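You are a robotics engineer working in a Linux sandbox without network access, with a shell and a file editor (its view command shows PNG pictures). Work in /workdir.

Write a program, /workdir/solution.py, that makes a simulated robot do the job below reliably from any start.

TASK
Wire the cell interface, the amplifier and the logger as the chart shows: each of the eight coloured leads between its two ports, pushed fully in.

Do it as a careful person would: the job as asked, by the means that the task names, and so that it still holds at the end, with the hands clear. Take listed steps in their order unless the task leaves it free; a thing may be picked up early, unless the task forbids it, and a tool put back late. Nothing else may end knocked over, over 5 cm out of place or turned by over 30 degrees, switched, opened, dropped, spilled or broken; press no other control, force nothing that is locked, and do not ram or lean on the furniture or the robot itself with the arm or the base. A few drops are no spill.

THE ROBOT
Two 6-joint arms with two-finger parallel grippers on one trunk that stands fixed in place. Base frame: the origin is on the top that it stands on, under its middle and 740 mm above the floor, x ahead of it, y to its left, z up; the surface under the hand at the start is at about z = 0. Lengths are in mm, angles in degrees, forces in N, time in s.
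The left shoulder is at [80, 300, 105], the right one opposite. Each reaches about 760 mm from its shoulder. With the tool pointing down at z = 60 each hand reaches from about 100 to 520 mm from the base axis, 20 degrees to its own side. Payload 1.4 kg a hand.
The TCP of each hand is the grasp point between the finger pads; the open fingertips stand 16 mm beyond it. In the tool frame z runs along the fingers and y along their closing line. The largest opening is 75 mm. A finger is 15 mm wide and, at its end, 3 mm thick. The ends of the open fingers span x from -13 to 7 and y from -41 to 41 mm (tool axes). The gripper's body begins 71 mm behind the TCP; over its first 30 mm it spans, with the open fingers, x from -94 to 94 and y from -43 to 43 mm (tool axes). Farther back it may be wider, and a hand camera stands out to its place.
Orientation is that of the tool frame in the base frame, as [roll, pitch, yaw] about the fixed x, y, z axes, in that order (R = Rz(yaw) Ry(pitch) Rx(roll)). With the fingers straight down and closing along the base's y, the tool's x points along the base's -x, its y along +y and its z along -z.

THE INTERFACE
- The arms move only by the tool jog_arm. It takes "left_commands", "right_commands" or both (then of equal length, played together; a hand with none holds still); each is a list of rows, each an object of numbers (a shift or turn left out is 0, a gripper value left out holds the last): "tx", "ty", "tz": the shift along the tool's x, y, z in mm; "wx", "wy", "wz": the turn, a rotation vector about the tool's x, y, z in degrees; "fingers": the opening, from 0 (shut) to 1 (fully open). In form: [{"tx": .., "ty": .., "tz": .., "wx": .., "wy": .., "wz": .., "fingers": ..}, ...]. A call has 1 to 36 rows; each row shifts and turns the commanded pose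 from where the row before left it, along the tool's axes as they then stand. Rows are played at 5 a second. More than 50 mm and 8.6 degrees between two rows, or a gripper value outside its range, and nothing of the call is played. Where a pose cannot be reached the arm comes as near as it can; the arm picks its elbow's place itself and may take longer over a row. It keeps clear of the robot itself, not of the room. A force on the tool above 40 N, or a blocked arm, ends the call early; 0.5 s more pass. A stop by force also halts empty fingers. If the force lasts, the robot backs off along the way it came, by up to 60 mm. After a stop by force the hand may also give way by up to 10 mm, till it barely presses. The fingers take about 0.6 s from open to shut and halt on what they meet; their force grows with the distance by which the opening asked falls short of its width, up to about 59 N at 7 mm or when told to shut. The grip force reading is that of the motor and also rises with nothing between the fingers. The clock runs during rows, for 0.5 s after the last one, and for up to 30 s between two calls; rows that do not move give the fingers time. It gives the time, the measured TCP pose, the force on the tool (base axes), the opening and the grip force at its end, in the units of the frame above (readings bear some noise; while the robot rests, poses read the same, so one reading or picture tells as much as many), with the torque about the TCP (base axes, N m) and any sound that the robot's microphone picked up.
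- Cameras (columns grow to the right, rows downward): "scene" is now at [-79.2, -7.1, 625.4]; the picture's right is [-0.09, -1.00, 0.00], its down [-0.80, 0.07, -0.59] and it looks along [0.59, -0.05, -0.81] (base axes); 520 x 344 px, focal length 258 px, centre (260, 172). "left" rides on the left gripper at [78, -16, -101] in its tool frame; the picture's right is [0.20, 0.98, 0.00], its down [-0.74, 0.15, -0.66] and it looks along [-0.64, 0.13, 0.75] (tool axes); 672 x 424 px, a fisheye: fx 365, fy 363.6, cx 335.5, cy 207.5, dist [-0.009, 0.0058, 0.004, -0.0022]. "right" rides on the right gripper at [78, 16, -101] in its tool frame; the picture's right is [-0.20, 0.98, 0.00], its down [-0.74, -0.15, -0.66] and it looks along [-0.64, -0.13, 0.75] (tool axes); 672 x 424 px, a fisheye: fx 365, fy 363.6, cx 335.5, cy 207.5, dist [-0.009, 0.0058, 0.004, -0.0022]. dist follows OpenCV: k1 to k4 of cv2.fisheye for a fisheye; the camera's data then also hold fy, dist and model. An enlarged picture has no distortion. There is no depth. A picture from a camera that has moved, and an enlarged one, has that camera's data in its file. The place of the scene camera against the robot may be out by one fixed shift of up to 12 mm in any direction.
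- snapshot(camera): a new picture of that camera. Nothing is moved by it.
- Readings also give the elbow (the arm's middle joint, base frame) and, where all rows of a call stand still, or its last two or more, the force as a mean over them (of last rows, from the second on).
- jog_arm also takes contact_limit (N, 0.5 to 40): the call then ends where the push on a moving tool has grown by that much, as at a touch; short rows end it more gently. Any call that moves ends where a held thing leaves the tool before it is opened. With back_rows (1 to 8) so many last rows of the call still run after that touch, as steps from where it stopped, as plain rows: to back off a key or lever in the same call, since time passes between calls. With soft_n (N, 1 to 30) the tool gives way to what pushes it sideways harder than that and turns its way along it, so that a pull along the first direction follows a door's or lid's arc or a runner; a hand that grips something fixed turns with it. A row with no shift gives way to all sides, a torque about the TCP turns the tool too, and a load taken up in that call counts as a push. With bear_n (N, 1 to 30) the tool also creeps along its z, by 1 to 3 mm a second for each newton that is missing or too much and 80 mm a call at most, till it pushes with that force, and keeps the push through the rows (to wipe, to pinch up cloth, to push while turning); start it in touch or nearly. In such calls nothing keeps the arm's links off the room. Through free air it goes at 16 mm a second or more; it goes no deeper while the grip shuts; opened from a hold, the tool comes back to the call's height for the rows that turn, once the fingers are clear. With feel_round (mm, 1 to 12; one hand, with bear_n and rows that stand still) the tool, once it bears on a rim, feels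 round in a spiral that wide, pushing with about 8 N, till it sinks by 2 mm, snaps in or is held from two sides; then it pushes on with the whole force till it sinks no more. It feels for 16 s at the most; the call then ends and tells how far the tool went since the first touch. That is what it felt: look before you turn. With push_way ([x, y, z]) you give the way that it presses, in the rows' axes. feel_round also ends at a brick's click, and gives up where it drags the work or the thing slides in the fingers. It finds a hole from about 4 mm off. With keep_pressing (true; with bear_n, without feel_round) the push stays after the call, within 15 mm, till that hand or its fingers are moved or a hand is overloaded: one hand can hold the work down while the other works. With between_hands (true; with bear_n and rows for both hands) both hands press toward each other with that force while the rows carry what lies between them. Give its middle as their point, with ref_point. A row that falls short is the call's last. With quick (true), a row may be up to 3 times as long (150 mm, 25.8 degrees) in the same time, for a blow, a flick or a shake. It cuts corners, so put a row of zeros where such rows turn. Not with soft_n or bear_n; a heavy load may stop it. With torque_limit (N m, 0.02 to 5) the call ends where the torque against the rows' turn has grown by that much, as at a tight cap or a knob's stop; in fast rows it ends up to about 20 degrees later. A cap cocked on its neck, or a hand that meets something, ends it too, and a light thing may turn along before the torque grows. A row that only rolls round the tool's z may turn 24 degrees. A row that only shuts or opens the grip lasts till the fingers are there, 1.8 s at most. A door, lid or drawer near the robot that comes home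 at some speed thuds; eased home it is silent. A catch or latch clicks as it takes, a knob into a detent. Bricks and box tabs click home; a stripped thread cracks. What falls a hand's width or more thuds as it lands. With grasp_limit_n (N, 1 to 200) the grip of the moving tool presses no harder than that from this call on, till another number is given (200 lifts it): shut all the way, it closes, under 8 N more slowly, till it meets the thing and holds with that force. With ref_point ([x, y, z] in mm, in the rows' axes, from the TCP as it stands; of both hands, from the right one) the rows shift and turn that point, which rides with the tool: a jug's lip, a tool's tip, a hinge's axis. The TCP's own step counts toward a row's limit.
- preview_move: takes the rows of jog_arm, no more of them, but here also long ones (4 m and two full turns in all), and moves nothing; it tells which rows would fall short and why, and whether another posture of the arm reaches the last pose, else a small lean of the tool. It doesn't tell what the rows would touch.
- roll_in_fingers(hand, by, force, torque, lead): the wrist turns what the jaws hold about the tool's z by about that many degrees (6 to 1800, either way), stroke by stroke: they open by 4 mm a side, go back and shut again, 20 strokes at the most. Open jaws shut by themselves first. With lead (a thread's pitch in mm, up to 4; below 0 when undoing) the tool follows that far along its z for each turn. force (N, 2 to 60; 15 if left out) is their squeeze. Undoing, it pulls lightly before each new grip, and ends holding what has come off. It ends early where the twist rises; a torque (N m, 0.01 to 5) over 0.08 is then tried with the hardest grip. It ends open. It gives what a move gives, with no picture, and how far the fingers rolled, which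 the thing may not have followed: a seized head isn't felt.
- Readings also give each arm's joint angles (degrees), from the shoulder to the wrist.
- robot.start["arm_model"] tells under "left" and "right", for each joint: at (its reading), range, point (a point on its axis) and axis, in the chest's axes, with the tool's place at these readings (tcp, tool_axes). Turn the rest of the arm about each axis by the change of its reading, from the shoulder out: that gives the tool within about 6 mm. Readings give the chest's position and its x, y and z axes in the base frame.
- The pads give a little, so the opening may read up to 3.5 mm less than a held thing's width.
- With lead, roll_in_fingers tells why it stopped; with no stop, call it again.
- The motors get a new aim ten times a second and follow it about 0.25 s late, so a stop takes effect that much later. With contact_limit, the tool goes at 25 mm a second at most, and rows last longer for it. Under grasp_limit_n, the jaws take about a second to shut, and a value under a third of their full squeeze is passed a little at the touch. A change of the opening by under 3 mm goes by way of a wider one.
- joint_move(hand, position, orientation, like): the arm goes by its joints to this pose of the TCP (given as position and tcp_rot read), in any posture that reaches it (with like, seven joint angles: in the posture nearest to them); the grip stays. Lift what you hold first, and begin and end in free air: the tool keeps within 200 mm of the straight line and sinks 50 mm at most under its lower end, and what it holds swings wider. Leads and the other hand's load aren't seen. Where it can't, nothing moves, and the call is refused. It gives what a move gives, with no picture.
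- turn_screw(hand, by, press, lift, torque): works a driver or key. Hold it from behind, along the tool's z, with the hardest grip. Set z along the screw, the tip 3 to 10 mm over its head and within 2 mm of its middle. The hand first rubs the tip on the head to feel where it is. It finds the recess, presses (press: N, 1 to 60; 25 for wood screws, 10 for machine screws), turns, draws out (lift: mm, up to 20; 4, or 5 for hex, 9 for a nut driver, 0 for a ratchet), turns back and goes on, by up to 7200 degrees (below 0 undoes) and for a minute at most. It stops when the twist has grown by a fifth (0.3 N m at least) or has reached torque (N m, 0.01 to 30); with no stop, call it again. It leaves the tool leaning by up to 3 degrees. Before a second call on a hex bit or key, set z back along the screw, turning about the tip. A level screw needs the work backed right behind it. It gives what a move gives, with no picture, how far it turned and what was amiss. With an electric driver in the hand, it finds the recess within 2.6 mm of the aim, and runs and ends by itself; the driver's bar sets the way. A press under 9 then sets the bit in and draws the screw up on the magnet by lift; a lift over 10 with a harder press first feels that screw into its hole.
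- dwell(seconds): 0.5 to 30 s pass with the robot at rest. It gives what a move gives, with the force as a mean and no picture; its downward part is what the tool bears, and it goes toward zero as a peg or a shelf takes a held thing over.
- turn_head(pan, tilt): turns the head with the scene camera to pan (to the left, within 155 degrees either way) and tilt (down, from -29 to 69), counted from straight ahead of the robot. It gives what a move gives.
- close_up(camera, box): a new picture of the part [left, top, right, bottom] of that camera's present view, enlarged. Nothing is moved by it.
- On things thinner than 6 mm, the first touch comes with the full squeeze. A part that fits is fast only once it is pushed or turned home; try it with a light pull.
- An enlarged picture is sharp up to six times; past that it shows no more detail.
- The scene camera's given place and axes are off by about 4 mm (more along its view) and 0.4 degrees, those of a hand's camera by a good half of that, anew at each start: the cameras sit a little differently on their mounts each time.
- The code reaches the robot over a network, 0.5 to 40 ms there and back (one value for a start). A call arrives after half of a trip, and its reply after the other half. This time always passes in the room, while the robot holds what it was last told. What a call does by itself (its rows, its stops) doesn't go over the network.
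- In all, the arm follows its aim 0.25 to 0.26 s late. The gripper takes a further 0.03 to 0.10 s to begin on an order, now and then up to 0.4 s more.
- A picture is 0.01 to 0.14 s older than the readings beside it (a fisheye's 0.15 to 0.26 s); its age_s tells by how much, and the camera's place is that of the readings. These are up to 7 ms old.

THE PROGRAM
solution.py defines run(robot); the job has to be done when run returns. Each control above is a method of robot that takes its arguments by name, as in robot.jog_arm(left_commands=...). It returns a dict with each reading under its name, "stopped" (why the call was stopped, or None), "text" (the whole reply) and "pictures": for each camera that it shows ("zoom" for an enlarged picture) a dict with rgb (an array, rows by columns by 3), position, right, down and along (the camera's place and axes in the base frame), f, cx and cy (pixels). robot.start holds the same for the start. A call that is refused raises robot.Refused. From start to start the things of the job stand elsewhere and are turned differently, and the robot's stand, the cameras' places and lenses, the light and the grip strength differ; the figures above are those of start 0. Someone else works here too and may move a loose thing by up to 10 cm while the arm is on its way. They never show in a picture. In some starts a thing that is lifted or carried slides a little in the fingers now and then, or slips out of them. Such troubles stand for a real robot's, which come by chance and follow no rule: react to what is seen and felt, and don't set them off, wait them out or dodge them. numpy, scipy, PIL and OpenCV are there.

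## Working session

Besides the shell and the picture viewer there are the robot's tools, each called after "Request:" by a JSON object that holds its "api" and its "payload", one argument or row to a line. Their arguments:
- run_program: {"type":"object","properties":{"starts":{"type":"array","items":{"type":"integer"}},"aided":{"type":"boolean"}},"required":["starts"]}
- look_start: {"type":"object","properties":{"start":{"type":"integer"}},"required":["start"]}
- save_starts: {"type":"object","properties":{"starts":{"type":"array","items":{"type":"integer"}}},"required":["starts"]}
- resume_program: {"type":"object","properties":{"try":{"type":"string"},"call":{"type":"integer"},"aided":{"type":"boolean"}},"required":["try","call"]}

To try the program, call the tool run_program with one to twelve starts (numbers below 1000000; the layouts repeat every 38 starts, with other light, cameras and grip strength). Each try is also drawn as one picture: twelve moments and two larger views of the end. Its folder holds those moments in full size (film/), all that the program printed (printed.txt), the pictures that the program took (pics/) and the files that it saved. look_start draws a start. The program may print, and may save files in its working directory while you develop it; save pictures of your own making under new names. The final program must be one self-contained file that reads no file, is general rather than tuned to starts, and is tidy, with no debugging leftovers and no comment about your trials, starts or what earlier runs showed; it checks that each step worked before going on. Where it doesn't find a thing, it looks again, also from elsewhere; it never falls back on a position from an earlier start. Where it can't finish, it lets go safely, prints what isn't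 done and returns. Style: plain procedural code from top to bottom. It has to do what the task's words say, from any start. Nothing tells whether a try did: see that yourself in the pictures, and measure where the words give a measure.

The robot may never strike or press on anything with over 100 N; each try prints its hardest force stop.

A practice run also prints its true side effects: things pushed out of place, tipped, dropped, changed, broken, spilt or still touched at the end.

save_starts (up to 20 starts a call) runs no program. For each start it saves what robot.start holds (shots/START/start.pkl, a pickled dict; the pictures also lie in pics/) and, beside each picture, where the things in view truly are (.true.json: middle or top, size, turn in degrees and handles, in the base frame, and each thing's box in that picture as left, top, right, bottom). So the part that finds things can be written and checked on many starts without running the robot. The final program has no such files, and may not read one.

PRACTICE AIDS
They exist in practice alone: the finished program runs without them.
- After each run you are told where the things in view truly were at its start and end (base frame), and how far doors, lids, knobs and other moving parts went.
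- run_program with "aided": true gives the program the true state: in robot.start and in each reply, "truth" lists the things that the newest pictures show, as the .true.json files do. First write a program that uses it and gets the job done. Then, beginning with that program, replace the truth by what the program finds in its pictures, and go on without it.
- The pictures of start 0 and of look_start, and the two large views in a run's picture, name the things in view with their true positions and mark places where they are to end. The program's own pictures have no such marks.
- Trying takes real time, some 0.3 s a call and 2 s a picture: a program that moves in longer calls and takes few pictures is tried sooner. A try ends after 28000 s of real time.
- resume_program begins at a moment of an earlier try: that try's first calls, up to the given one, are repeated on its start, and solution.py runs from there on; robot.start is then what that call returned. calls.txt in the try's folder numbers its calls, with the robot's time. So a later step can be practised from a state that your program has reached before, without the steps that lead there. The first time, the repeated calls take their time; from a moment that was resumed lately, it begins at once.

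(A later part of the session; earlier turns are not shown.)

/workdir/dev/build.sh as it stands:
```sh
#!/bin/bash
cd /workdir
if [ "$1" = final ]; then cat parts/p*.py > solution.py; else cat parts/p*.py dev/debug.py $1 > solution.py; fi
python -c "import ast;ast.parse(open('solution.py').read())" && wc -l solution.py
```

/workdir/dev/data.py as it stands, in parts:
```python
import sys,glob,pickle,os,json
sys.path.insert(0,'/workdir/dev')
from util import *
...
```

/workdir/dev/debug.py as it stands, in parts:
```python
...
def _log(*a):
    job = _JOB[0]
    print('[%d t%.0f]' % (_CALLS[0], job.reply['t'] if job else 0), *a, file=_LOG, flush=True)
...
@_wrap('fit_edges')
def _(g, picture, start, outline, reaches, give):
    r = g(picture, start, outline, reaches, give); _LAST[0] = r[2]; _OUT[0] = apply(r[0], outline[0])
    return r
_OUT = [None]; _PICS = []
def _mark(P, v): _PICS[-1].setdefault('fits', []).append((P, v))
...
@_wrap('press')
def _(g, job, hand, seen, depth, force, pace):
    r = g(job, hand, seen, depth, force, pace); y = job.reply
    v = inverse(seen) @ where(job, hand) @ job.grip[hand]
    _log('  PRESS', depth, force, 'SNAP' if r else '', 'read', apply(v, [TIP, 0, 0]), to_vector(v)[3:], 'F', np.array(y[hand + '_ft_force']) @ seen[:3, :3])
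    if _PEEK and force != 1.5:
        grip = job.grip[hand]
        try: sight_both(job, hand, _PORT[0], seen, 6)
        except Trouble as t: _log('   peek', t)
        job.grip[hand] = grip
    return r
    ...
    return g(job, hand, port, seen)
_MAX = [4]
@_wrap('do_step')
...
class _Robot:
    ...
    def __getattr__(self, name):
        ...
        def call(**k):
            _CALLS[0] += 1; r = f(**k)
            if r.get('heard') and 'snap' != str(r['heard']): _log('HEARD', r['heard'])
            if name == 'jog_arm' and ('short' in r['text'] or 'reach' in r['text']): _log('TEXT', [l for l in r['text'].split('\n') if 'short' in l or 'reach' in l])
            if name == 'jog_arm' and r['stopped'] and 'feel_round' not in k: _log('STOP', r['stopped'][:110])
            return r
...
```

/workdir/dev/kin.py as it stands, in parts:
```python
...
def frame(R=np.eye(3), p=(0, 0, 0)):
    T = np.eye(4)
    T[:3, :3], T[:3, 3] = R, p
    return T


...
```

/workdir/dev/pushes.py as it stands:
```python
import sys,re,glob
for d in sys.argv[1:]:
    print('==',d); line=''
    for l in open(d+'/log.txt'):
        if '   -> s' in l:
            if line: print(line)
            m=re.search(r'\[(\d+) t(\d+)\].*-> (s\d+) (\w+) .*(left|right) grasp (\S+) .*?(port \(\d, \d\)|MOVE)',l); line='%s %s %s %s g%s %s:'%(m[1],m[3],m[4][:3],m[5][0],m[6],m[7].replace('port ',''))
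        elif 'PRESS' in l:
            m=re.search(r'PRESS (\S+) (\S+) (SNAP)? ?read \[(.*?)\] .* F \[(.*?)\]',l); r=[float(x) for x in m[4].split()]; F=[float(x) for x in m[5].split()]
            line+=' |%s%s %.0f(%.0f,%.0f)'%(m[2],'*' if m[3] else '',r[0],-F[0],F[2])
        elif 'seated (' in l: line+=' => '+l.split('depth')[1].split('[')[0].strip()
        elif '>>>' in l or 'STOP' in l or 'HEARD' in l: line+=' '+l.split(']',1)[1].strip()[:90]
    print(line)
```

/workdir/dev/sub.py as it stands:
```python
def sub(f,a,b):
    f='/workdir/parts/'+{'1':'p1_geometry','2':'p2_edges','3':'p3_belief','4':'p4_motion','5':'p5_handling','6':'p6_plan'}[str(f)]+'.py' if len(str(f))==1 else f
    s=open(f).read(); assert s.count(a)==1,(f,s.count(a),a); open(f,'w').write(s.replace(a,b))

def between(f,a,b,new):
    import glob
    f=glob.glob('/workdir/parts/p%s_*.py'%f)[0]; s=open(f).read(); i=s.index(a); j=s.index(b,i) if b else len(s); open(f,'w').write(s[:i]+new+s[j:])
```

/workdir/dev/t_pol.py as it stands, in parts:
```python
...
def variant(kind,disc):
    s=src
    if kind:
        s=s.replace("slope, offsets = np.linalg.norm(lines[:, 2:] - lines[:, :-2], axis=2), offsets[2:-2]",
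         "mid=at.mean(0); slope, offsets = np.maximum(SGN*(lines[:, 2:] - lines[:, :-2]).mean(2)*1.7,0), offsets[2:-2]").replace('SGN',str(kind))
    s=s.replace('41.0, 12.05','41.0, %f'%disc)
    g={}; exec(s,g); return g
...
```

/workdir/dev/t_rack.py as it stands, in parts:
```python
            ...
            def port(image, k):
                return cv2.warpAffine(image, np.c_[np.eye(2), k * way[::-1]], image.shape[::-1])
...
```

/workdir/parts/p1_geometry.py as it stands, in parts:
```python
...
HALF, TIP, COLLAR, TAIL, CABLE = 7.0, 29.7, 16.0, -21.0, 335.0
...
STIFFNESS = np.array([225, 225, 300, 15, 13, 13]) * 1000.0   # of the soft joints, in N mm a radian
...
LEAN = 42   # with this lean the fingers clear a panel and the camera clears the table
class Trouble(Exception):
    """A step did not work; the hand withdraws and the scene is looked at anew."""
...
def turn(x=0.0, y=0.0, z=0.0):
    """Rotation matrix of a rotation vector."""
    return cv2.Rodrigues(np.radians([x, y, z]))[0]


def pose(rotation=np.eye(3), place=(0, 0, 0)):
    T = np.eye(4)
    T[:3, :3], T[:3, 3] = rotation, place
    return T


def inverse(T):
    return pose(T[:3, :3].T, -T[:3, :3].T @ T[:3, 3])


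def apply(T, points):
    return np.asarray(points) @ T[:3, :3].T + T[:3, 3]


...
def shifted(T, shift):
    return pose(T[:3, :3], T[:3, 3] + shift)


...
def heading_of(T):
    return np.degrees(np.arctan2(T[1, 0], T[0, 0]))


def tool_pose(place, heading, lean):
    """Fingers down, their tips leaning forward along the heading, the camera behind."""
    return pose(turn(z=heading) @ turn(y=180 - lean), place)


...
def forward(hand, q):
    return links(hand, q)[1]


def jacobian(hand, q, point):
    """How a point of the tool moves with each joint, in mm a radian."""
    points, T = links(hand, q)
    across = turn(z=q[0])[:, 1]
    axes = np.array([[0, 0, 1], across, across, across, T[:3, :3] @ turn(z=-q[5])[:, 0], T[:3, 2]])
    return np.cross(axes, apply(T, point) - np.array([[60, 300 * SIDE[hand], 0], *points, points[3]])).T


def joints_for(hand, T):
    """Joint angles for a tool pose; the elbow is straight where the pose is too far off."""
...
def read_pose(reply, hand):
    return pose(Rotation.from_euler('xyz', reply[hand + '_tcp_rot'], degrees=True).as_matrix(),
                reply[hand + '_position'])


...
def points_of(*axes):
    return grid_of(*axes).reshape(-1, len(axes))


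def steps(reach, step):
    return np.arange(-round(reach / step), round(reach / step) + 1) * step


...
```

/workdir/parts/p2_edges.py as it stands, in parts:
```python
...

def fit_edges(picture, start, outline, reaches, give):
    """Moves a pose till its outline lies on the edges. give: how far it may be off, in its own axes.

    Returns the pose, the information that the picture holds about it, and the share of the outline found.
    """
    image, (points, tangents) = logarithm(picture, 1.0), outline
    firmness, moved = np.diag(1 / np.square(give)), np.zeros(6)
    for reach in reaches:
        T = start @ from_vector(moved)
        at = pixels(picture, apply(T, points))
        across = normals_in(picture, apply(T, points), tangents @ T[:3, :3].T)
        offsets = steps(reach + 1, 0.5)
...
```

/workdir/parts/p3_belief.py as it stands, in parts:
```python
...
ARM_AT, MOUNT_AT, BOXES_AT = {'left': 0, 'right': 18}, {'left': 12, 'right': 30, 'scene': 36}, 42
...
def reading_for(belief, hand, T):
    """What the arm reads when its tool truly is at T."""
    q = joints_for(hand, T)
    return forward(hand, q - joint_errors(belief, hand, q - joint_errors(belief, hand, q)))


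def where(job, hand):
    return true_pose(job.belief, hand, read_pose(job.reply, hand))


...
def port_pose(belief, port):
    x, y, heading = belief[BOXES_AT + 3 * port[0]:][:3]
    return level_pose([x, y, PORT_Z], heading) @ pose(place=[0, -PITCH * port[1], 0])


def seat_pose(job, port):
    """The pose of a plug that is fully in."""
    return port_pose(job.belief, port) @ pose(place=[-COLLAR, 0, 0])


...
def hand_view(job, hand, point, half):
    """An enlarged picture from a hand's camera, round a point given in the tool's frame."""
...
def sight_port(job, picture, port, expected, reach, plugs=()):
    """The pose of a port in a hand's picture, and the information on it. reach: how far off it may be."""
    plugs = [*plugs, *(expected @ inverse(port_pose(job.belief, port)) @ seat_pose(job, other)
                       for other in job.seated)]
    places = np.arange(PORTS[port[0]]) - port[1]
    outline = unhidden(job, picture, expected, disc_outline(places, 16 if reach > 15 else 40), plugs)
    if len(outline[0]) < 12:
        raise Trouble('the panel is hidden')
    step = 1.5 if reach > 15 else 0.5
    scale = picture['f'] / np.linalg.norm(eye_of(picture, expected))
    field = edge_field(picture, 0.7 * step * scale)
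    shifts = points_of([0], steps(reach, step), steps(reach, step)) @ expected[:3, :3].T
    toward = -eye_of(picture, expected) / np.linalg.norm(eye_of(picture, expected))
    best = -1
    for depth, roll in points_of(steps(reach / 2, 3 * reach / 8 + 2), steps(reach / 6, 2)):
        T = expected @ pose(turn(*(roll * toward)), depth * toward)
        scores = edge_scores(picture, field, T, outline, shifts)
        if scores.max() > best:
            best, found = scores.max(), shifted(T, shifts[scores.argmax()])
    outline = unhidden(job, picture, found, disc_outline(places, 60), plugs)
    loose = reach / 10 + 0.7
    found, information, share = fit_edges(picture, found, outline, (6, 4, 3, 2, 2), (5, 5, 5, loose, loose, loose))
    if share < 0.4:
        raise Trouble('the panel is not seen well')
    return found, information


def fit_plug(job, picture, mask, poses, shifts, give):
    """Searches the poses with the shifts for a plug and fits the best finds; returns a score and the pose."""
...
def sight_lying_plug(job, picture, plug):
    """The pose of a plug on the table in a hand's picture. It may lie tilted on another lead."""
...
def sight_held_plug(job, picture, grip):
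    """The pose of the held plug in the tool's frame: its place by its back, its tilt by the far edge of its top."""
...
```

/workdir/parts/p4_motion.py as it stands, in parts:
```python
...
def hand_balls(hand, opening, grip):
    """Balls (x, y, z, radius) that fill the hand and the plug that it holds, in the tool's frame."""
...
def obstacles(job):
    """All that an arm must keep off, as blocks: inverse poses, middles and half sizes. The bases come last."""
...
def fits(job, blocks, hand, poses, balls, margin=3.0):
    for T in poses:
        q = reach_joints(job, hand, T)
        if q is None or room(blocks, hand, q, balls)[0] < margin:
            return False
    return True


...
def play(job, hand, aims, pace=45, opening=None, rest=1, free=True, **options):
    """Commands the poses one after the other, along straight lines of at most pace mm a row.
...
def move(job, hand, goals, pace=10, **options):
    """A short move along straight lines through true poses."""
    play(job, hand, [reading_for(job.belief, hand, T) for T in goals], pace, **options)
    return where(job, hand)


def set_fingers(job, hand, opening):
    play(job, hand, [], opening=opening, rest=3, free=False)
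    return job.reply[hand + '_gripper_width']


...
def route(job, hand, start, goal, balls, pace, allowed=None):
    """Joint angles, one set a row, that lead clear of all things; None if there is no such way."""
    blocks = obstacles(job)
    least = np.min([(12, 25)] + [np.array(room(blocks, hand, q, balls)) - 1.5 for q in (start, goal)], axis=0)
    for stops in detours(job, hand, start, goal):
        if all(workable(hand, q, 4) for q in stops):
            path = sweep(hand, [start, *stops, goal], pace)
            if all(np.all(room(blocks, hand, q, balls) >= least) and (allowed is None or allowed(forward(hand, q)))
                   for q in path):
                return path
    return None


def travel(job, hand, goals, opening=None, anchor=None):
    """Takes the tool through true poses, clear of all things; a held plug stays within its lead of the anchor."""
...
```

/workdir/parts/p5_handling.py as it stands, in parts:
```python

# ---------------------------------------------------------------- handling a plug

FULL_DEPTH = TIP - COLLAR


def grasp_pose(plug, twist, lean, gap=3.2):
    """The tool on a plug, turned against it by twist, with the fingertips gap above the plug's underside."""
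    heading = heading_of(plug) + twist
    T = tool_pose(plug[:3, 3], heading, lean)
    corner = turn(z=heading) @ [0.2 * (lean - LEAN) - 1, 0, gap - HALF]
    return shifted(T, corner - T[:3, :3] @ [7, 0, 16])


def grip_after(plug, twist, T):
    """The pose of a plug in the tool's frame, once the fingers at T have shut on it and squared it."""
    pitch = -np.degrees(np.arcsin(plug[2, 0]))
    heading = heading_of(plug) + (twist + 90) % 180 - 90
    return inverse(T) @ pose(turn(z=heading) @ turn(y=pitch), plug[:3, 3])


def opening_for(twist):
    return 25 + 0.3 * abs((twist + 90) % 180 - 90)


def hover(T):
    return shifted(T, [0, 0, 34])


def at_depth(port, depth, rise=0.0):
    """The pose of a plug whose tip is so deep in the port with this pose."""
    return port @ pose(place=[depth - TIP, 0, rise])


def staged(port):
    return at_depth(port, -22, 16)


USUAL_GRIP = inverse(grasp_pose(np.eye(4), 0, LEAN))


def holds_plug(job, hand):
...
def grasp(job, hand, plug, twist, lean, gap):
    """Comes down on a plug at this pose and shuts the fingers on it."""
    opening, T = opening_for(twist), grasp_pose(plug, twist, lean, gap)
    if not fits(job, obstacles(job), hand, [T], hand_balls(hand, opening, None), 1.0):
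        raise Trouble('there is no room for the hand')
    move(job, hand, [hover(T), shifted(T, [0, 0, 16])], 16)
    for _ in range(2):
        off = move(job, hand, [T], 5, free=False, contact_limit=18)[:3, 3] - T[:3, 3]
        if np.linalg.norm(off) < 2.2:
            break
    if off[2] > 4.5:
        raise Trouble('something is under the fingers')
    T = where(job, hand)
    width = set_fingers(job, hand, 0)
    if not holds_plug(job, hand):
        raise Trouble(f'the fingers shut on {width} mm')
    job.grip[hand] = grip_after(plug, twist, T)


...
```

```bash
cd /workdir; cat > tmp/ed.py <<'EOF'
import sys; sys.path.insert(0,'/workdir/dev')
from sub import *
sub(1,"41.0, 12.05","41.0, 12.07")
sub(2,'''def fit_edges(picture, start, outline, reaches, give):
    """Moves a pose till its outline lies on the edges. give: how far it may be off, in its own axes.

    Returns the pose,''','''def fit_edges(picture, start, outline, reaches, give, dark=False):
    """Moves a pose till its outline lies on the edges. give: how far it may be off, in its own axes.

    With dark, only edges count that are darker on the inside.
    Returns the pose,''')
sub(2,'''        slope, offsets = np.linalg.norm(lines[:, 2:] - lines[:, :-2], axis=2), offsets[2:-2]
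''','''        rise, offsets = lines[:, 2:] - lines[:, :-2], offsets[2:-2]
        slope = np.linalg.norm(np.maximum(rise, 0) if dark else rise, axis=2)
''')
sub(3,'''    found, information, share = fit_edges(picture, found, outline, (6, 4, 3, 2, 2), (5, 5, 5, loose, loose, loose))
''','''    found, information, share = fit_edges(picture, found, outline, (6, 4, 3, 2, 2), [5] * 3 + [loose] * 3, dark=True)
''')
sub(4,"np.min([(12, 25)]","np.min([(12, 60)]")
open('/workdir/parts/p5_handling.py','w').write('''

# ---------------------------------------------------------------- handling a plug

FULL_DEPTH = TIP - COLLAR


def grasp_pose(plug, twist, lean, gap=3.2):
    """The tool on a plug, turned against it by twist, with the fingertips gap above the plug's underside."""
    heading = heading_of(plug) + twist
    T = tool_pose(plug[:3, 3], heading, lean)
    corner = turn(z=heading) @ [0.2 * (lean - LEAN) - 1, 0, gap - HALF]
    return shifted(T, corner - T[:3, :3] @ [7, 0, 16])


def grip_after(plug, twist, T):
    """The pose of a plug in the tool's frame, once the fingers at T have shut on it and squared it."""
    pitch = -np.degrees(np.arcsin(plug[2, 0]))
    heading = heading_of(plug) + (twist + 90) % 180 - 90
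    return inverse(T) @ pose(turn(z=heading) @ turn(y=pitch), plug[:3, 3])


def opening_for(twist):
    return 25 + 0.3 * abs((twist + 90) % 180 - 90)


def hover(T):
    """The tool straight above T, high enough to pass over the leads that hang from the ports."""
    return shifted(T, [0, 0, max(0, 84 - T[2, 3])])


def at_depth(port, depth, rise=0.0):
    """The pose of a plug whose tip is so deep in the port with this pose."""
    return port @ pose(place=[depth - TIP, 0, rise])


def staged(port):
    return at_depth(port, -18, 12)


USUAL_GRIP = inverse(grasp_pose(np.eye(4), 0, LEAN))


def holds_plug(job, hand):
    return 11.3 < job.reply[hand + '_gripper_width'] < 14.6


def look_down(job, hand, point, heading, distance, opening):
    """Takes a picture of a point with the hand's camera, steeply from above and behind."""
    ahead = np.array([78, 0, -101]) + distance * np.array([-0.36, 0, 0.93])
    blocks, balls = obstacles(job), hand_balls(hand, opening, None)
    for farther, swing, lean in points_of([0, 25], [0, 15, -15], [18, 30, 42, 5]):
        T = tool_pose(point + [0, 0, farther], heading + swing, lean) @ pose(place=-ahead)
        if fits(job, blocks, hand, [T], balls, 8):
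            travel(job, hand, [T], opening)
            return hand_view(job, hand, apply(inverse(where(job, hand)), point), 90)
    raise Trouble('the hand cannot get there to look')


def grasp(job, hand, plug, twist, lean, gap):
    """Comes down on a plug at this pose and shuts the fingers on it."""
    opening, T = opening_for(twist), grasp_pose(plug, twist, lean, gap)
    if not fits(job, obstacles(job), hand, [T], hand_balls(hand, opening, None), 1.0):
        raise Trouble('there is no room for the hand')
    move(job, hand, [hover(T), shifted(T, [0, 0, 16])], 16, opening=opening)
    for _ in range(2):
        off = move(job, hand, [T], 5, free=False, contact_limit=18)[:3, 3] - T[:3, 3]
        if np.linalg.norm(off) < 2.2:
            break
    if off[2] > 4.5:
        raise Trouble('something is under the fingers')
    T = where(job, hand)
    width = set_fingers(job, hand, 0)
    if not holds_plug(job, hand):
        raise Trouble(f'the fingers shut on {width} mm')
    job.grip[hand] = grip_after(plug, twist, T)


def pick(job, hand, plug, twist, lean, gap):
    picture = look_down(job, hand, plug.pose[:3, 3], heading_of(plug.pose) + twist, 170, opening_for(twist))
    grasp(job, hand, sight_lying_plug(job, picture, plug), twist, lean, gap)
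    move(job, hand, [hover(where(job, hand))], 14, rest=0)
    if not holds_plug(job, hand):
        raise Trouble('the plug slipped out')


def lay_down(job, hand, spot, anchor):
    """Lays the held plug on the table at the pose spot."""
    T = shifted(spot, [0, 0, 2.5]) @ inverse(job.grip[hand])
    travel(job, hand, [hover(T)], anchor=anchor)
    move(job, hand, [shifted(T, [0, 0, 16])], 14, rest=0)
    move(job, hand, [T], 5, free=False, contact_limit=18)
    set_fingers(job, hand, 28)
    job.grip[hand] = None


def carry(job, hand, plugs, pace):
    """Takes the held plug along straight lines through these poses."""
    move(job, hand, [plug @ inverse(job.grip[hand]) for plug in plugs], pace)


def sight_both(job, hand, port, last, reach):
    """Looks at the held plug and its port, last seen at last: the port's pose, and the pin's tip in its frame."""
    if not holds_plug(job, hand):
        raise Trouble('the plug slipped out')
    picture = hand_view(job, hand, USUAL_GRIP[:3, 3], 120)
    job.grip[hand] = sight_held_plug(job, picture, job.grip[hand])
    plug = picture['tool'] @ job.grip[hand]
    expected = pose(port_pose(job.belief, port)[:3, :3], last[:3, 3])
    seen = sight_port(job, picture, port, expected, reach, [plug])[0]
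    return seen, apply(inverse(seen) @ plug, [TIP, 0, 0])


def press(job, hand, seen, depth, force, pace=6):
    """Takes the pin to a depth, with the soft joints wound up to give this force; tells whether it snapped home.

    A hard push slants downward, which keeps the box from sliding.
    """
    grip = job.grip[hand]
    q = joints_for(hand, reading_for(job.belief, hand, at_depth(seen, depth) @ inverse(grip)))
    push = seen[:3, :3] @ [force, 0, -SLANT * max(force - 3, 0)]
    torques = jacobian(hand, q, apply(grip, [TIP - 5, 0, 0])).T @ push
    play(job, hand, [forward(hand, q + np.degrees(torques / STIFFNESS))], pace, free=False)
    return 'snap' in str(job.reply.get('heard'))


SLANT = 0.8


def pull_out(job, hand, port, seen):
    """Draws the pin straight back; tells whether it came clear of the port."""
    press(job, hand, seen, -10, -2, 4)
    return sight_both(job, hand, port, seen, 6)[1][0] < -2


def enter(job, hand, port):
    """Puts the pin of the held plug into the hole; returns the port's pose as seen from there."""
    seen, tip = sight_both(job, hand, port, port_pose(job.belief, port), 9)
    if not fits(job, obstacles(job), hand, [at_depth(seen, FULL_DEPTH) @ inverse(job.grip[hand])],
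                hand_balls(hand, 14, None), -2.0):
        raise Trouble('the plug sits badly in the fingers')
    for by_feel in (False, True, False, True):
        for landing in range(4):
            carry(job, hand, [at_depth(seen, -4)], 6)
            seen, tip = sight_both(job, hand, port, seen, 5)
            if np.hypot(*tip[1:]) < 1.6 + 0.3 * landing:
                break
        if by_feel:
            way = (inverse(where(job, hand)) @ seen)[:3, 0]
            play(job, hand, [], rest=2, free=False, bear_n=8, feel_round=4, push_way=way.tolist())
            job.aim[hand] = read_pose(job.reply, hand)
        else:
            press(job, hand, seen, 8, 3, 4)
        seen, tip = sight_both(job, hand, port, seen, 6)
        if tip[0] > 3.5 and np.hypot(*tip[1:]) < 3 or not pull_out(job, hand, port, seen):
            return seen @ pose(place=[0, tip[1], tip[2]])
    raise Trouble('the pin does not find the hole')


def push_home(job, hand, seen):
    """Pushes the plug on, no harder than it takes, and eases off again; tells whether it snapped home."""
    for force in (7, 10, 13, 16, 19, 22):
        snapped = press(job, hand, seen, 11, force)
        if snapped or apply(inverse(seen) @ where(job, hand) @ job.grip[hand], [TIP, 0, 0])[0] > FULL_DEPTH + 6:
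            break
    if snapped:
        press(job, hand, seen, FULL_DEPTH, force)
    press(job, hand, seen, FULL_DEPTH if snapped else 11, 0, 12)
    return snapped


def shake_off(job, hand, port):
    """Dips the pin and draws it back, so that a lead that has got onto it drops off."""
    near = staged(port_pose(job.belief, port))
    ways = [[near, near @ pose(turn(y=dip), [-back, 0, 25]), near @ pose(place=[-back, 0, 45]),
             near @ pose(place=[0, 0, 45]), near] for dip, back in ((35, 40), (20, 25), (0, 10))]
    for way in ways:
        if fits(job, obstacles(job), hand, [T @ inverse(job.grip[hand]) for T in way], hand_balls(hand, 14, None), 0):
            return carry(job, hand, way, 12)


def back_away(job, hand, port):
    set_fingers(job, hand, 24)
    job.grip[hand] = None
    move(job, hand, [shifted(where(job, hand), port_pose(job.belief, port)[:3, :3] @ [-14, 0, 36])], 12, rest=0)


def inspect(job, hand, port):
    """Looks at a port from above: the pose of the plug in it, and how deep it sits; None and 0 if it is empty."""
    expected = port_pose(job.belief, port)
    picture = look_down(job, hand, seat_pose(job, port)[:3, 3], heading_of(expected), 200, 30)
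    seen, information = sight_port(job, picture, port, expected, 12, [seat_pose(job, port)])
    job.lessons.append((picture, port, seen, information))
    poses = [at_depth(seen, FULL_DEPTH) @ pose(turn(x=roll)) for roll in steps(42, 7)]
    shifts = points_of(np.arange(-11, 2, 0.5), steps(0.5, 0.5), [0]) @ seen[:3, :3].T
    score, T = fit_plug(job, picture, None, poses, shifts, (2, 0.3, 0.15, 4, 1.5, 1.5))
    return (T, apply(inverse(seen) @ T, [TIP, 0, 0])[0]) if score > 0.3 else (None, 0)


def seat(job, hand, colour, port):
    """Plugs in the plug that is held before its port, and lets go of it."""
    for _ in range(3):
        seen = enter(job, hand, port)
        at = BOXES_AT + 3 * port[0]   # the push may shift the box
        job.doubt[at:at + 3, at:at + 3] += np.diag([1.5, 1.0, 0.4]) ** 2
        if push_home(job, hand, seen) or not pull_out(job, hand, port, seen):
            job.seated[port] = colour
            return back_away(job, hand, port)
        shake_off(job, hand, port)
    raise Trouble('the plug does not go in')


def plug_in(job, hand, colour, port, stops, anchor):
    """Carries the held plug by way of the stops (poses of it) to its port and pushes it in."""
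    near = staged(port_pose(job.belief, port))
    travel(job, hand, [hover(stop @ inverse(job.grip[hand])) for stop in (*stops, near)], anchor=anchor)
    carry(job, hand, [near], 12)
    seat(job, hand, colour, port)
    inspect(job, hand, port)
''')
sub(6,'''    T = where(job, hand)
    if T[2, 3] < 70:
        move(job, hand, [shifted(T, [0, 0, min(36, 75 - T[2, 3])])], 14, rest=0)
''','''    T = where(job, hand)
    if T[2, 3] < 80:
        move(job, hand, [hover(T)], 14, rest=0, free=False)
''')
s=open('/workdir/dev/debug.py').read()
s=s.replace("def _(g, picture, start, outline, reaches, give):\n    r = g(picture, start, outline, reaches, give)","def _(g, picture, start, outline, *a, **k):\n    r = g(picture, start, outline, *a, **k)")
s=s.replace("def _(g, job, hand, seen, depth, force, pace):","def _(g, job, hand, seen, depth, force, pace=6):")
i=s.index("    if _PEEK and"); j=s.index("_MAX = [")
s=s[:i]+"    return r\n"+s[j:]
s=s.replace("_MAX = [4]","_MAX = [8]")
s=s.replace("if name == 'jog_arm' and r['stopped'] and 'feel_round' not in k","if 'feel_round' in k: _log('FEEL', str(r['stopped'])[:90])\n            if name == 'jog_arm' and r['stopped'] and 'feel_round' not in k")
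open('/workdir/dev/debug.py','w').write(s)
EOF
python tmp/ed.py && dev/build.sh; sed -i "s/'STOP' in l or/'STOP' in l or 'FEEL' in l or/" dev/pushes.py
```

```text
1429 solution.py
```

Request:
{"api": "run_program", "payload": {
  "starts": [0,12,36,6,10,15]
}}

```text
start 0: the program ran to its end; ended at 345 s after 286 calls; force stops 0; side effects: none; picture: runs/017_start0/film.png
truly, at the start (base frame, mm): yellow lead middle [206.0, 156.0, 3.0]; yellow plug middle [223.0, 339.0, 7.0], turned -78.0 degrees; yellow plug middle [185.0, -25.0, 7.0], turned -112.0 degrees; purple lead middle [151.0, 73.0, 3.0]; purple plug middle [172.0, 256.0, 7.0], turned 147.0 degrees; purple plug middle [141.0, -110.0, 7.0], turned -177.0 degrees; white lead middle [290.0, 229.0, 3.0]; white plug middle [293.0, 412.0, 7.0], turned -70.0 degrees; white plug middle [286.0, 47.0, 7.0], turned -106.0 degrees; red lead middle [341.0, 196.0, 3.0]; red plug middle [351.0, 378.0, 7.0], turned -76.0 degrees; red plug middle [329.0, 14.0, 7.0], turned -113.0 degrees; green lead middle [174.0, -290.0, 3.0]; green plug middle [184.0, -107.0, 7.0], turned -72.0 degrees; green plug middle [163.0, -471.0, 7.0], turned -109.0 degrees; black lead middle [306.0, -171.0, 6.0]
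truly, at the end (base frame, mm): yellow lead middle [206.0, 156.0, 3.0]; yellow plug middle [223.0, 339.0, 7.0], turned -82.0 degrees; yellow plug middle [185.0, -25.0, 7.0], turned -111.0 degrees; purple lead middle [151.0, 73.0, 3.0]; purple plug middle [172.0, 256.0, 7.0], turned 147.0 degrees; purple plug middle [141.0, -110.0, 7.0], turned -177.0 degrees; white lead middle [266.0, 238.0, 3.0]; white plug middle [293.0, 413.0, 7.0], turned -82.0 degrees; white plug middle [282.0, 62.0, 7.0], turned -96.0 degrees; red lead middle [325.0, 110.0, 32.0]; red plug middle [398.0, -19.0, 42.0], turned -91.0 degrees; red plug middle [366.0, 234.0, 42.0], turned -88.0 degrees; green lead middle [171.0, -290.0, 3.0]; green plug middle [184.0, -108.0, 7.0], turned -64.0 degrees; green plug middle [163.0, -471.0, 7.0], turned -103.0 degrees; black lead middle [354.0, -174.0, 45.0]
orange lead: the left arm fell short
stopped: enough
not done: orange, yellow, green, purple, white

start 12: the program ran to its end; ended at 390 s after 303 calls; force stops 0; side effects: none; picture: runs/017_start12/film.png
truly, at the start (base frame, mm): yellow lead middle [213.0, 328.0, 6.0]; yellow plug middle [215.0, 508.0, 7.0], turned -24.0 degrees; yellow plug middle [195.0, 152.0, 7.0], turned -106.0 degrees; purple lead middle [243.0, 263.0, 3.0]; purple plug middle [249.0, 447.0, 7.0], turned 39.0 degrees; purple plug middle [221.0, 79.0, 7.0], turned 171.0 degrees; white lead middle [294.0, 293.0, 3.0]; white plug middle [285.0, 476.0, 7.0], turned -66.0 degrees; white plug middle [302.0, 111.0, 7.0], turned -103.0 degrees; red lead middle [221.0, 267.0, 5.0]; red plug middle [263.0, 92.0, 7.0], turned -93.0 degrees; green lead middle [270.0, -269.0, 3.0]; green plug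 middle [213.0, -96.0, 7.0], turned -51.0 degrees; green plug middle [325.0, -443.0, 7.0], turned -87.0 degrees; black lead middle [173.0, -112.0, 3.0]; black plug middle [190.0, 70.0, 7.0], turned -75.0 degrees
truly, at the end (base frame, mm): yellow lead middle [255.0, 342.0, 13.0]; yellow plug middle [211.0, 499.0, 7.0], turned 4.0 degrees; yellow plug middle [399.0, 271.0, 42.0], turned -152.0 degrees; purple lead middle [311.0, 80.0, 23.0]; purple plug middle [398.0, -15.0, 42.0], turned 38.0 degrees; purple plug middle [399.0, 175.0, 42.0], turned -109.0 degrees; white lead middle [300.0, -132.0, 25.0]; white plug middle [399.0, -173.0, 42.0], turned -5.0 degrees; white plug middle [398.0, -79.0, 42.0], turned -143.0 degrees; red lead middle [324.0, 208.0, 24.0]; red plug middle [399.0, 335.0, 42.0], turned -75.0 degrees; red plug middle [398.0, 81.0, 42.0], turned 144.0 degrees; green lead middle [270.0, -269.0, 3.0]; green plug middle [213.0, -96.0, 7.0], turned 158.0 degrees; green plug middle [325.0, -443.0, 7.0], turned -87.0 degrees; black lead middle [238.0, -203.0, 14.0]
stopped: enough
not done: orange, yellow, green, blue, black

start 36: the program ran to its end; ended at 371 s after 295 calls; force stops 0; side effects: none; picture: runs/017_start36/film.png
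truly, at the start (base frame, mm): yellow lead middle [140.0, 357.0, 4.0]; yellow plug middle [111.0, 537.0, 7.0], turned -132.0 degrees; yellow plug middle [168.0, 177.0, 7.0], turned -30.0 degrees; purple lead middle [139.0, 333.0, 3.0]; purple plug middle [160.0, 514.0, 7.0], turned -85.0 degrees; purple plug middle [116.0, 152.0, 7.0], turned -115.0 degrees; white lead middle [284.0, 429.0, 3.0]; white plug middle [264.0, 611.0, 7.0], turned -63.0 degrees; white plug middle [303.0, 248.0, 7.0], turned -99.0 degrees; red lead middle [352.0, 417.0, 3.0]; red plug middle [347.0, 599.0, 7.0], turned -72.0 degrees; red plug middle [355.0, 234.0, 7.0], turned -108.0 degrees; green lead middle [227.0, 20.0, 4.0]; green plug middle [228.0, 203.0, 7.0], turned -11.0 degrees; green plug middle [223.0, -161.0, 7.0], turned -135.0 degrees; black lead middle [250.0, -89.0, 3.0]
truly, at the end (base frame, mm): yellow lead middle [140.0, 357.0, 4.0]; yellow plug middle [111.0, 537.0, 7.0], turned -132.0 degrees; yellow plug middle [168.0, 177.0, 7.0], turned -30.0 degrees; purple lead middle [139.0, 333.0, 3.0]; purple plug middle [160.0, 514.0, 7.0], turned -85.0 degrees; purple plug middle [116.0, 152.0, 7.0], turned -115.0 degrees; white lead middle [284.0, 429.0, 3.0]; white plug middle [264.0, 611.0, 7.0], turned -63.0 degrees; white plug middle [303.0, 248.0, 7.0], turned -65.0 degrees; red lead middle [341.0, 304.0, 19.0]; red plug middle [399.0, 181.0, 42.0], turned 85.0 degrees; red plug middle [399.0, 435.0, 42.0], turned -106.0 degrees; green lead middle [205.0, 16.0, 3.0]; green plug middle [228.0, 197.0, 7.0], turned -63.0 degrees; green plug middle [222.0, -164.0, 7.0], turned -101.0 degrees; black lead middle [300.0, -45.0, 23.0]
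stopped: enough
not done: yellow, green, purple, white

start 6: the program ran to its end; ended at 358 s after 241 calls; force stops 0; side effects: none; picture: runs/017_start6/film.png
truly, at the start (base frame, mm): yellow lead middle [98.0, 73.0, 3.0]; yellow plug middle [140.0, 251.0, 7.0], turned -90.0 degrees; yellow plug middle [53.0, -104.0, 7.0], turned -125.0 degrees; purple lead middle [216.0, 160.0, 3.0]; purple plug middle [244.0, 340.0, 7.0], turned -85.0 degrees; purple plug middle [187.0, -20.0, 7.0], turned -120.0 degrees; white lead middle [280.0, 128.0, 3.0]; white plug middle [278.0, 310.0, 7.0], turned -68.0 degrees; white plug middle [281.0, -55.0, 7.0], turned -105.0 degrees; red lead middle [370.0, 121.0, 3.0]; red plug middle [375.0, 304.0, 7.0], turned -68.0 degrees; red plug middle [376.0, -61.0, 7.0], turned -112.0 degrees; green lead middle [244.0, -405.0, 4.0]; green plug middle [222.0, -227.0, 7.0], turned -73.0 degrees; green plug middle [249.0, -586.0, 7.0], turned -158.0 degrees; black lead middle [262.0, -315.0, 3.0]
truly, at the end (base frame, mm): yellow lead middle [98.0, 73.0, 3.0]; yellow plug middle [140.0, 251.0, 7.0], turned -90.0 degrees; yellow plug middle [53.0, -104.0, 7.0], turned -125.0 degrees; purple lead middle [259.0, 144.0, 13.0]; purple plug middle [238.0, 318.0, 7.0], turned 35.0 degrees; purple plug middle [369.0, 30.0, 42.0], turned -176.0 degrees; white lead middle [283.0, 128.0, 3.0]; white plug middle [278.0, 310.0, 7.0], turned -73.0 degrees; white plug middle [280.0, -53.0, 7.0], turned 94.0 degrees; red lead middle [306.0, 103.0, 4.0]; red plug middle [212.0, 260.0, 7.0], turned -57.0 degrees; red plug middle [379.0, -55.0, 7.0], turned -132.0 degrees; green lead middle [363.0, 54.0, 28.0];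 green plug middle [273.0, 80.0, 10.0], turned 41.0 degrees; green plug middle [369.0, -101.0, 11.0], turned -175.0 degrees; black lead middle [327.0, -154.0, 5.0]
blue lead: something is under the fingers
stopped: enough
not done: red, yellow, green, blue, purple, white, black

start 10: the program ran to its end; ended at 355 s after 283 calls; force stops 0; side effects: none; picture: runs/017_start10/film.png
truly, at the start (base frame, mm): yellow lead middle [142.0, 107.0, 3.0]; yellow plug middle [172.0, 287.0, 7.0], turned -85.0 degrees; yellow plug middle [110.0, -73.0, 7.0], turned -121.0 degrees; purple lead middle [207.0, 121.0, 3.0]; purple plug middle [212.0, 304.0, 7.0], turned -78.0 degrees; purple plug middle [200.0, -61.0, 7.0], turned -113.0 degrees; white lead middle [248.0, 80.0, 3.0]; white plug middle [246.0, 262.0, 7.0], turned -68.0 degrees; white plug middle [249.0, -103.0, 7.0], turned -105.0 degrees; red lead middle [314.0, 128.0, 3.0]; red plug middle [342.0, 309.0, 7.0], turned -82.0 degrees; red plug middle [285.0, -52.0, 7.0], turned -119.0 degrees; green lead middle [157.0, -289.0, 3.0]; green plug middle [161.0, -106.0, 7.0], turned -70.0 degrees; green plug middle [152.0, -471.0, 7.0], turned -107.0 degrees; black lead middle [211.0, -373.0, 3.0]
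truly, at the end (base frame, mm): yellow lead middle [142.0, 107.0, 3.0]; yellow plug middle [172.0, 287.0, 7.0], turned -85.0 degrees; yellow plug middle [110.0, -73.0, 7.0], turned -121.0 degrees; purple lead middle [237.0, 91.0, 13.0]; purple plug middle [207.0, 267.0, 7.0], turned 35.0 degrees; purple plug middle [349.0, -25.0, 42.0], turned 115.0 degrees; white lead middle [248.0, 80.0, 3.0]; white plug middle [246.0, 262.0, 7.0], turned -68.0 degrees; white plug middle [249.0, -103.0, 7.0], turned -3.0 degrees; red lead middle [281.0, 6.0, 24.0]; red plug middle [349.0, -119.0, 42.0], turned 84.0 degrees; red plug middle [349.0, 135.0, 42.0], turned 141.0 degrees; green lead middle [157.0, -289.0, 3.0]; green plug middle [161.0, -106.0, 7.0], turned -70.0 degrees; green plug middle [152.0, -471.0, 7.0], turned -107.0 degrees; black lead middle [243.0, -351.0, 23.0]
stopped: enough
not done: orange, yellow, green, purple, white

start 15: the program ran to its end; ended at 410 s after 315 calls; force stops 0; side effects: none; picture: runs/017_start15/film.png
truly, at the start (base frame, mm): yellow lead middle [118.0, 19.0, 3.0]; yellow plug middle [120.0, 202.0, 7.0], turned -77.0 degrees; yellow plug middle [115.0, -163.0, 7.0], turned -112.0 degrees; purple lead middle [213.0, 102.0, 3.0]; purple plug middle [173.0, 281.0, 7.0], turned -64.0 degrees; purple plug middle [251.0, -76.0, 7.0], turned -99.0 degrees; white lead middle [303.0, 115.0, 3.0]; white plug middle [290.0, 297.0, 7.0], turned -65.0 degrees; white plug middle [314.0, -67.0, 7.0], turned -102.0 degrees; red lead middle [356.0, 97.0, 3.0]; red plug middle [335.0, 278.0, 7.0], turned -67.0 degrees; red plug middle [375.0, -85.0, 7.0], turned -104.0 degrees; green lead middle [288.0, -462.0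, 4.0]; green plug middle [245.0, -289.0, 7.0], turned -67.0 degrees; green plug middle [325.0, -639.0, 7.0], turned -127.0 degrees; black lead middle [201.0, -365.0, 3.0]
truly, at the end (base frame, mm): yellow lead middle [118.0, 19.0, 3.0]; yellow plug middle [120.0, 202.0, 7.0], turned -77.0 degrees; yellow plug middle [115.0, -163.0, 7.0], turned -112.0 degrees; purple lead middle [213.0, 102.0, 3.0]; purple plug middle [173.0, 281.0, 7.0], turned -64.0 degrees; purple plug middle [251.0, -76.0, 7.0], turned -2.0 degrees; white lead middle [303.0, 115.0, 3.0]; white plug middle [290.0, 297.0, 7.0], turned -66.0 degrees; white plug middle [314.0, -67.0, 7.0], turned -111.0 degrees; red lead middle [302.0, 82.0, 5.0]; red plug middle [244.0, 254.0, 7.0], turned -21.0 degrees; red plug middle [375.0, -82.0, 7.0], turned -69.0 degrees; green lead middle [236.0, -61.0, 15.0]; green plug middle [185.0, -226.0, 7.0], turned 44.0 degrees; green plug middle [369.0, 42.0, 42.0], turned -134.0 degrees; black lead middle [292.0, -327.0, 23.0]
stopped: enough
not done: red, yellow, green, purple, white
```

```bash
cd /workdir; python dev/pushes.py runs/017_*
```

```text
== runs/017_start0
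41 s2 bla r g0 (1, 7): |3 8(-0,1) |7 9(12,2) |10 10(7,8) |13 11(11,5) |16* 14(12,4) |16 14(15,14) |0 12(2,0) => 13.66 score 0.66
76 s3 bla r g0 (2, 1): |3 9(4,-1) |7 10(8,6) |10 11(9,7) |13* 14(10,4) |13 15(14,6) |0 14(-3,-1) => 13.44 score 0.67
108 s4 red l g0 (0, 0): |3 7(11,7) |7* 11(12,8) |7 11(17,10) |0 11(4,9) => 13.26 score 0.67
138 s5 red l g0 (1, 1): |3 8(5,-1) |7 9(12,5) |10 10(12,8) |13* 14(10,11) |13 14(15,9) |0 12(2,-0) => 13.25 score 0.70
172 s6 blu r g0 (0, 4): |3 7(6,1) |7 10(13,5) |10 13(12,6) |13* 15(13,10) |13 16(18,9) |0 13(1,1) => 13.52 score 0.71
204 s7 blu l g0 (1, 5): |3 7(6,-2) |7 10(8,10) |10* 14(12,6) |10 15(15,7) |0 12(2,-1) => 13.26 score 0.66
235 s8 ora r g0 (1, 0): |3 7(5,1) |7 9(11,5) |10 11(11,7) |13* 14(13,7) |13 15(17,10) |0 12(-2,0) => 13.47 score 0.69
267 s9 ora l g0 (0, 1): >>> orange lead: the left arm fell short HEARD thud >>> stopped: enough >>> not done: orange, yellow, green, purple, white
== runs/017_start10
37 s2 red l g0 (0, 0): |3 8(7,2) |7 11(11,6) |10* 12(10,6) |10 14(14,7) |0 13(-2,1) => 13.73 score 0.63
68 s3 red l g0 (1, 1): |3 9(6,-1) |7 10(12,6) |10* 14(10,10) |10 15(15,9) |0 12(3,3) => 13.58 score 0.68
99 s4 blu r g-12 (1, 5): |3 8(5,-1) |7 10(11,5) |10* 12(10,3) |10 14(17,11) |0 13(0,3) => 13.39 score 0.69
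130 s5 blu r g0 (0, 4): |3 9(7,2) |7 10(13,5) |10* 14(8,9) |10 15(13,7) |0 13(1,2) => 13.59 score 0.66
162 s6 bla r g0 (1, 7): |3 8(7,0) |7 10(11,6) |10 11(10,4) |13 13(8,3) |16* 14(10,2) |16 15(18,7) |0 14(4,2) => 13.69 score 0.64
197 s7 bla r g0 (2, 1): |3 8(2,0) |7 10(6,2) |10 12(6,6) |13 14(10,2) |16* 15(10,3) |16 17(16,8) |0 15(-1,1) => 13.50 score 0.66
230 s8 ora r g0 MOVE:
251 s9 pur l g0 (0, 5): |3 8(5,1) |7 10(10,7) |10 11(12,8) |13* 15(12,8) |13 15(17,10) |0 13(2,0) => 13.52 score 0.60 >>> stopped: enough >>> not done: orange, yellow, green, purple, white
== runs/017_start12
41 s2 bla r g0 (2, 1): |3 8(6,0) |7 9(8,6) |10 10(11,8) |13* 13(12,6) |13 14(14,7) |0 13(2,1) => 13.51 score 0.68
73 s3 red l g0 (1, 1): |3 9(5,-1) |7 11(11,5) |10 11(13,8) |13* 14(11,6) |13 15(16,7) |0 13(1,-0) => 13.54 score 0.62
105 s4 red l g-12 (0, 0): |3 7(7,3) |7 10(13,6) |10 12(10,4) |13 13(10,6) |16* 14(13,5) |16 14(19,11) |0 14(6,1) => 13.60 score 0.63
138 s5 whi l g0 (1, 6): |3 8(7,-1) |7 9(10,8) |10* 12(11,7) |10 14(14,8) |0 11(5,2) => 12.57 score 0.57
169 s6 whi r g0 (2, 0): |3 7(4,-0) |7 8(12,7) |10 10(13,8) |13* 12(10,6) |13 13(16,8) |0 12(6,-0) => 13.04 score 0.60
205 s7 pur l g0 (0, 5): |3 7(9,1) |7 9(10,7) |10 10(10,9) |13 12(10,6) |16* 13(10,7) |16 14(12,11) |0 12(-1,-2) => 13.61 score 0.61
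238 s8 pur l g0 (1, 4): |3 8(6,-1) |7 11(11,5) |10 11(10,9) |13* 16(13,8) |13 16(14,11) |0 13(2,2) => 13.33 score 0.60
270 s9 yel l g0 (0, 2): |3 8(10,3) |7 10(11,5) |10 10(10,8) |13 12(11,6) |16* 14(11,3) |16 15(16,10) |0 14(-0,-0) => 13.41 score 0.58 >>> stopped: enough >>> not done: orange, yellow, green, blue, black
== runs/017_start15
37 s2 bla r g0 (2, 1): |3 8(4,-0) |7 10(12,5) |10 10(12,5) |13* 14(7,5) |13 15(15,6) |0 13(-3,-2) => 13.43 score 0.66
69 s3 bla r g12 (1, 7): |3 10(5,6) |7 10(8,6) |10 11(9,4) |13* 12(11,4) |13 14(19,11) |0 13(-3,-1) => 13.69 score 0.61
101 s4 ora r g0 (0, 1): |3 6(4,0) |-2 -15(1,-1) FEEL stopped in row 2 (right hand): it sank and bears again, or is held from two sides; th |7 14(4,5) |10 15(12,2) |13 16(11,10) |16 16(14,13) |19 17(18,16) |22 18(24,16) |0 13(4,-2) |-2 -2(-6,-5) => 13.03 score 0.43
148 s5 ora l g0 (1, 0): |3 7(7,0) |7 9(14,5) |10 9(13,7) |13* 14(13,8) |13 14(17,10) |0 10(-1,1) => 13.31 score 0.68
184 s6 blu r g0 (1, 5): |3 1(13,6) |-2 -16(-3,-0) FEEL stopped in row 2 (right hand): it sank and bears again, or is held from two sides; th |7 12(3,2) |10* 13(6,6) |10 14(10,4) |0 13(-0,1) => 13.37 score 0.70
221 s7 blu r g0 (0, 4): |3 8(5,-0) |7 10(12,4) |10 10(13,5) |13* 14(10,6) |13 15(16,7) |0 12(-1,1) => 13.12 score 0.64
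257 s8 red l g180 MOVE:
278 s9 gre r g0 (0, 3): |3 7(6,-1) |7 10(8,6) |10 10(9,4) |13* 14(13,7) |13 15(17,8) |0 12(3,-4) => 13.14 score 0.64 >>> stopped: enough >>> not done: red, yellow, green, purple, white
== runs/017_start36
41 s2 red l g0 (0, 0): |3 8(7,1) |7 9(12,5) |10 12(10,6) |13* 14(10,6) |13 14(17,8) |0 13(-1,-1) => 13.52 score 0.64
73 s3 red l g0 (1, 1): |3 8(6,3) |7 10(14,8) |10* 13(10,8) |10 14(18,10) |0 12(-1,3) => 13.38 score 0.70
104 s4 bla r g0 (1, 7): |3 8(5,1) |7 10(13,5) |10* 13(11,6) |10 14(14,8) |0 12(-0,3) => 13.64 score 0.66
135 s5 bla l g0 (2, 1): |3 6(6,-1) |7 10(8,5) |10 13(13,6) |13* 16(12,11) |13 16(15,10) |0 13(-1,2) => 13.27 score 0.65
167 s6 blu r g0 (1, 5): |3 8(5,0) |7 10(11,4) |10 11(11,9) |13* 15(12,9) |13 16(17,8) |0 13(0,2) => 13.41 score 0.67
199 s7 blu l g0 (0, 4): |3 8(6,-0) |7 10(10,8) |10 12(10,6) |13* 14(11,4) |13 14(18,9) |0 13(-2,-2) => 13.54 score 0.64
231 s8 ora l g0 (0, 1): |3 6(4,6) |7 11(10,8) |10* 14(8,7) |10 14(16,9) |0 13(3,-4) => 13.53 score 0.64
263 s9 ora l g0 (1, 0): |3 8(-0,1) |7 10(13,6) |10 11(9,7) |13* 14(10,6) |13 14(16,9) |0 12(0,3) => 13.34 score 0.65 >>> stopped: enough >>> not done: yellow, green, purple, white
== runs/017_start6
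41 s2 ora r g0 (1, 0): |3 8(7,0) |7 9(9,8) |10* 12(14,8) |10 12(18,10) |0 10(6,4) => 13.27 score 0.71
72 s3 ora r g0 (0, 1): |3 9(8,-6) |7 10(6,9) |10* 14(10,8) |10 16(12,9) |0 12(-0,3) => 13.18 score 0.68
103 s4 red l g180 MOVE:
124 s5 blu r g0 MOVE:
145 s6 bla r g0 MOVE:
166 s7 blu r g0 (1, 5): STOP stopped in row 5 (right hand): the force on the tool changed by as much as was asked; STOP stopped in row 3 (right hand): the force on the tool changed by as much as was asked; >>> blue lead: something is under the fingers
182 s8 bla r g0 MOVE:
203 s9 pur l g0 (0, 5): |3 8(5,-2) |7 9(14,7) |10 10(14,11) |13 11(18,13) |16 12(21,17) |19 12(24,16) |22 12(24,23) |0 9(1,5) |-2 -6(-8,-3) => 6.99 score 0.63 >>> stopped: enough >>> not done: red, yellow, green, blue, purple, white, black
```

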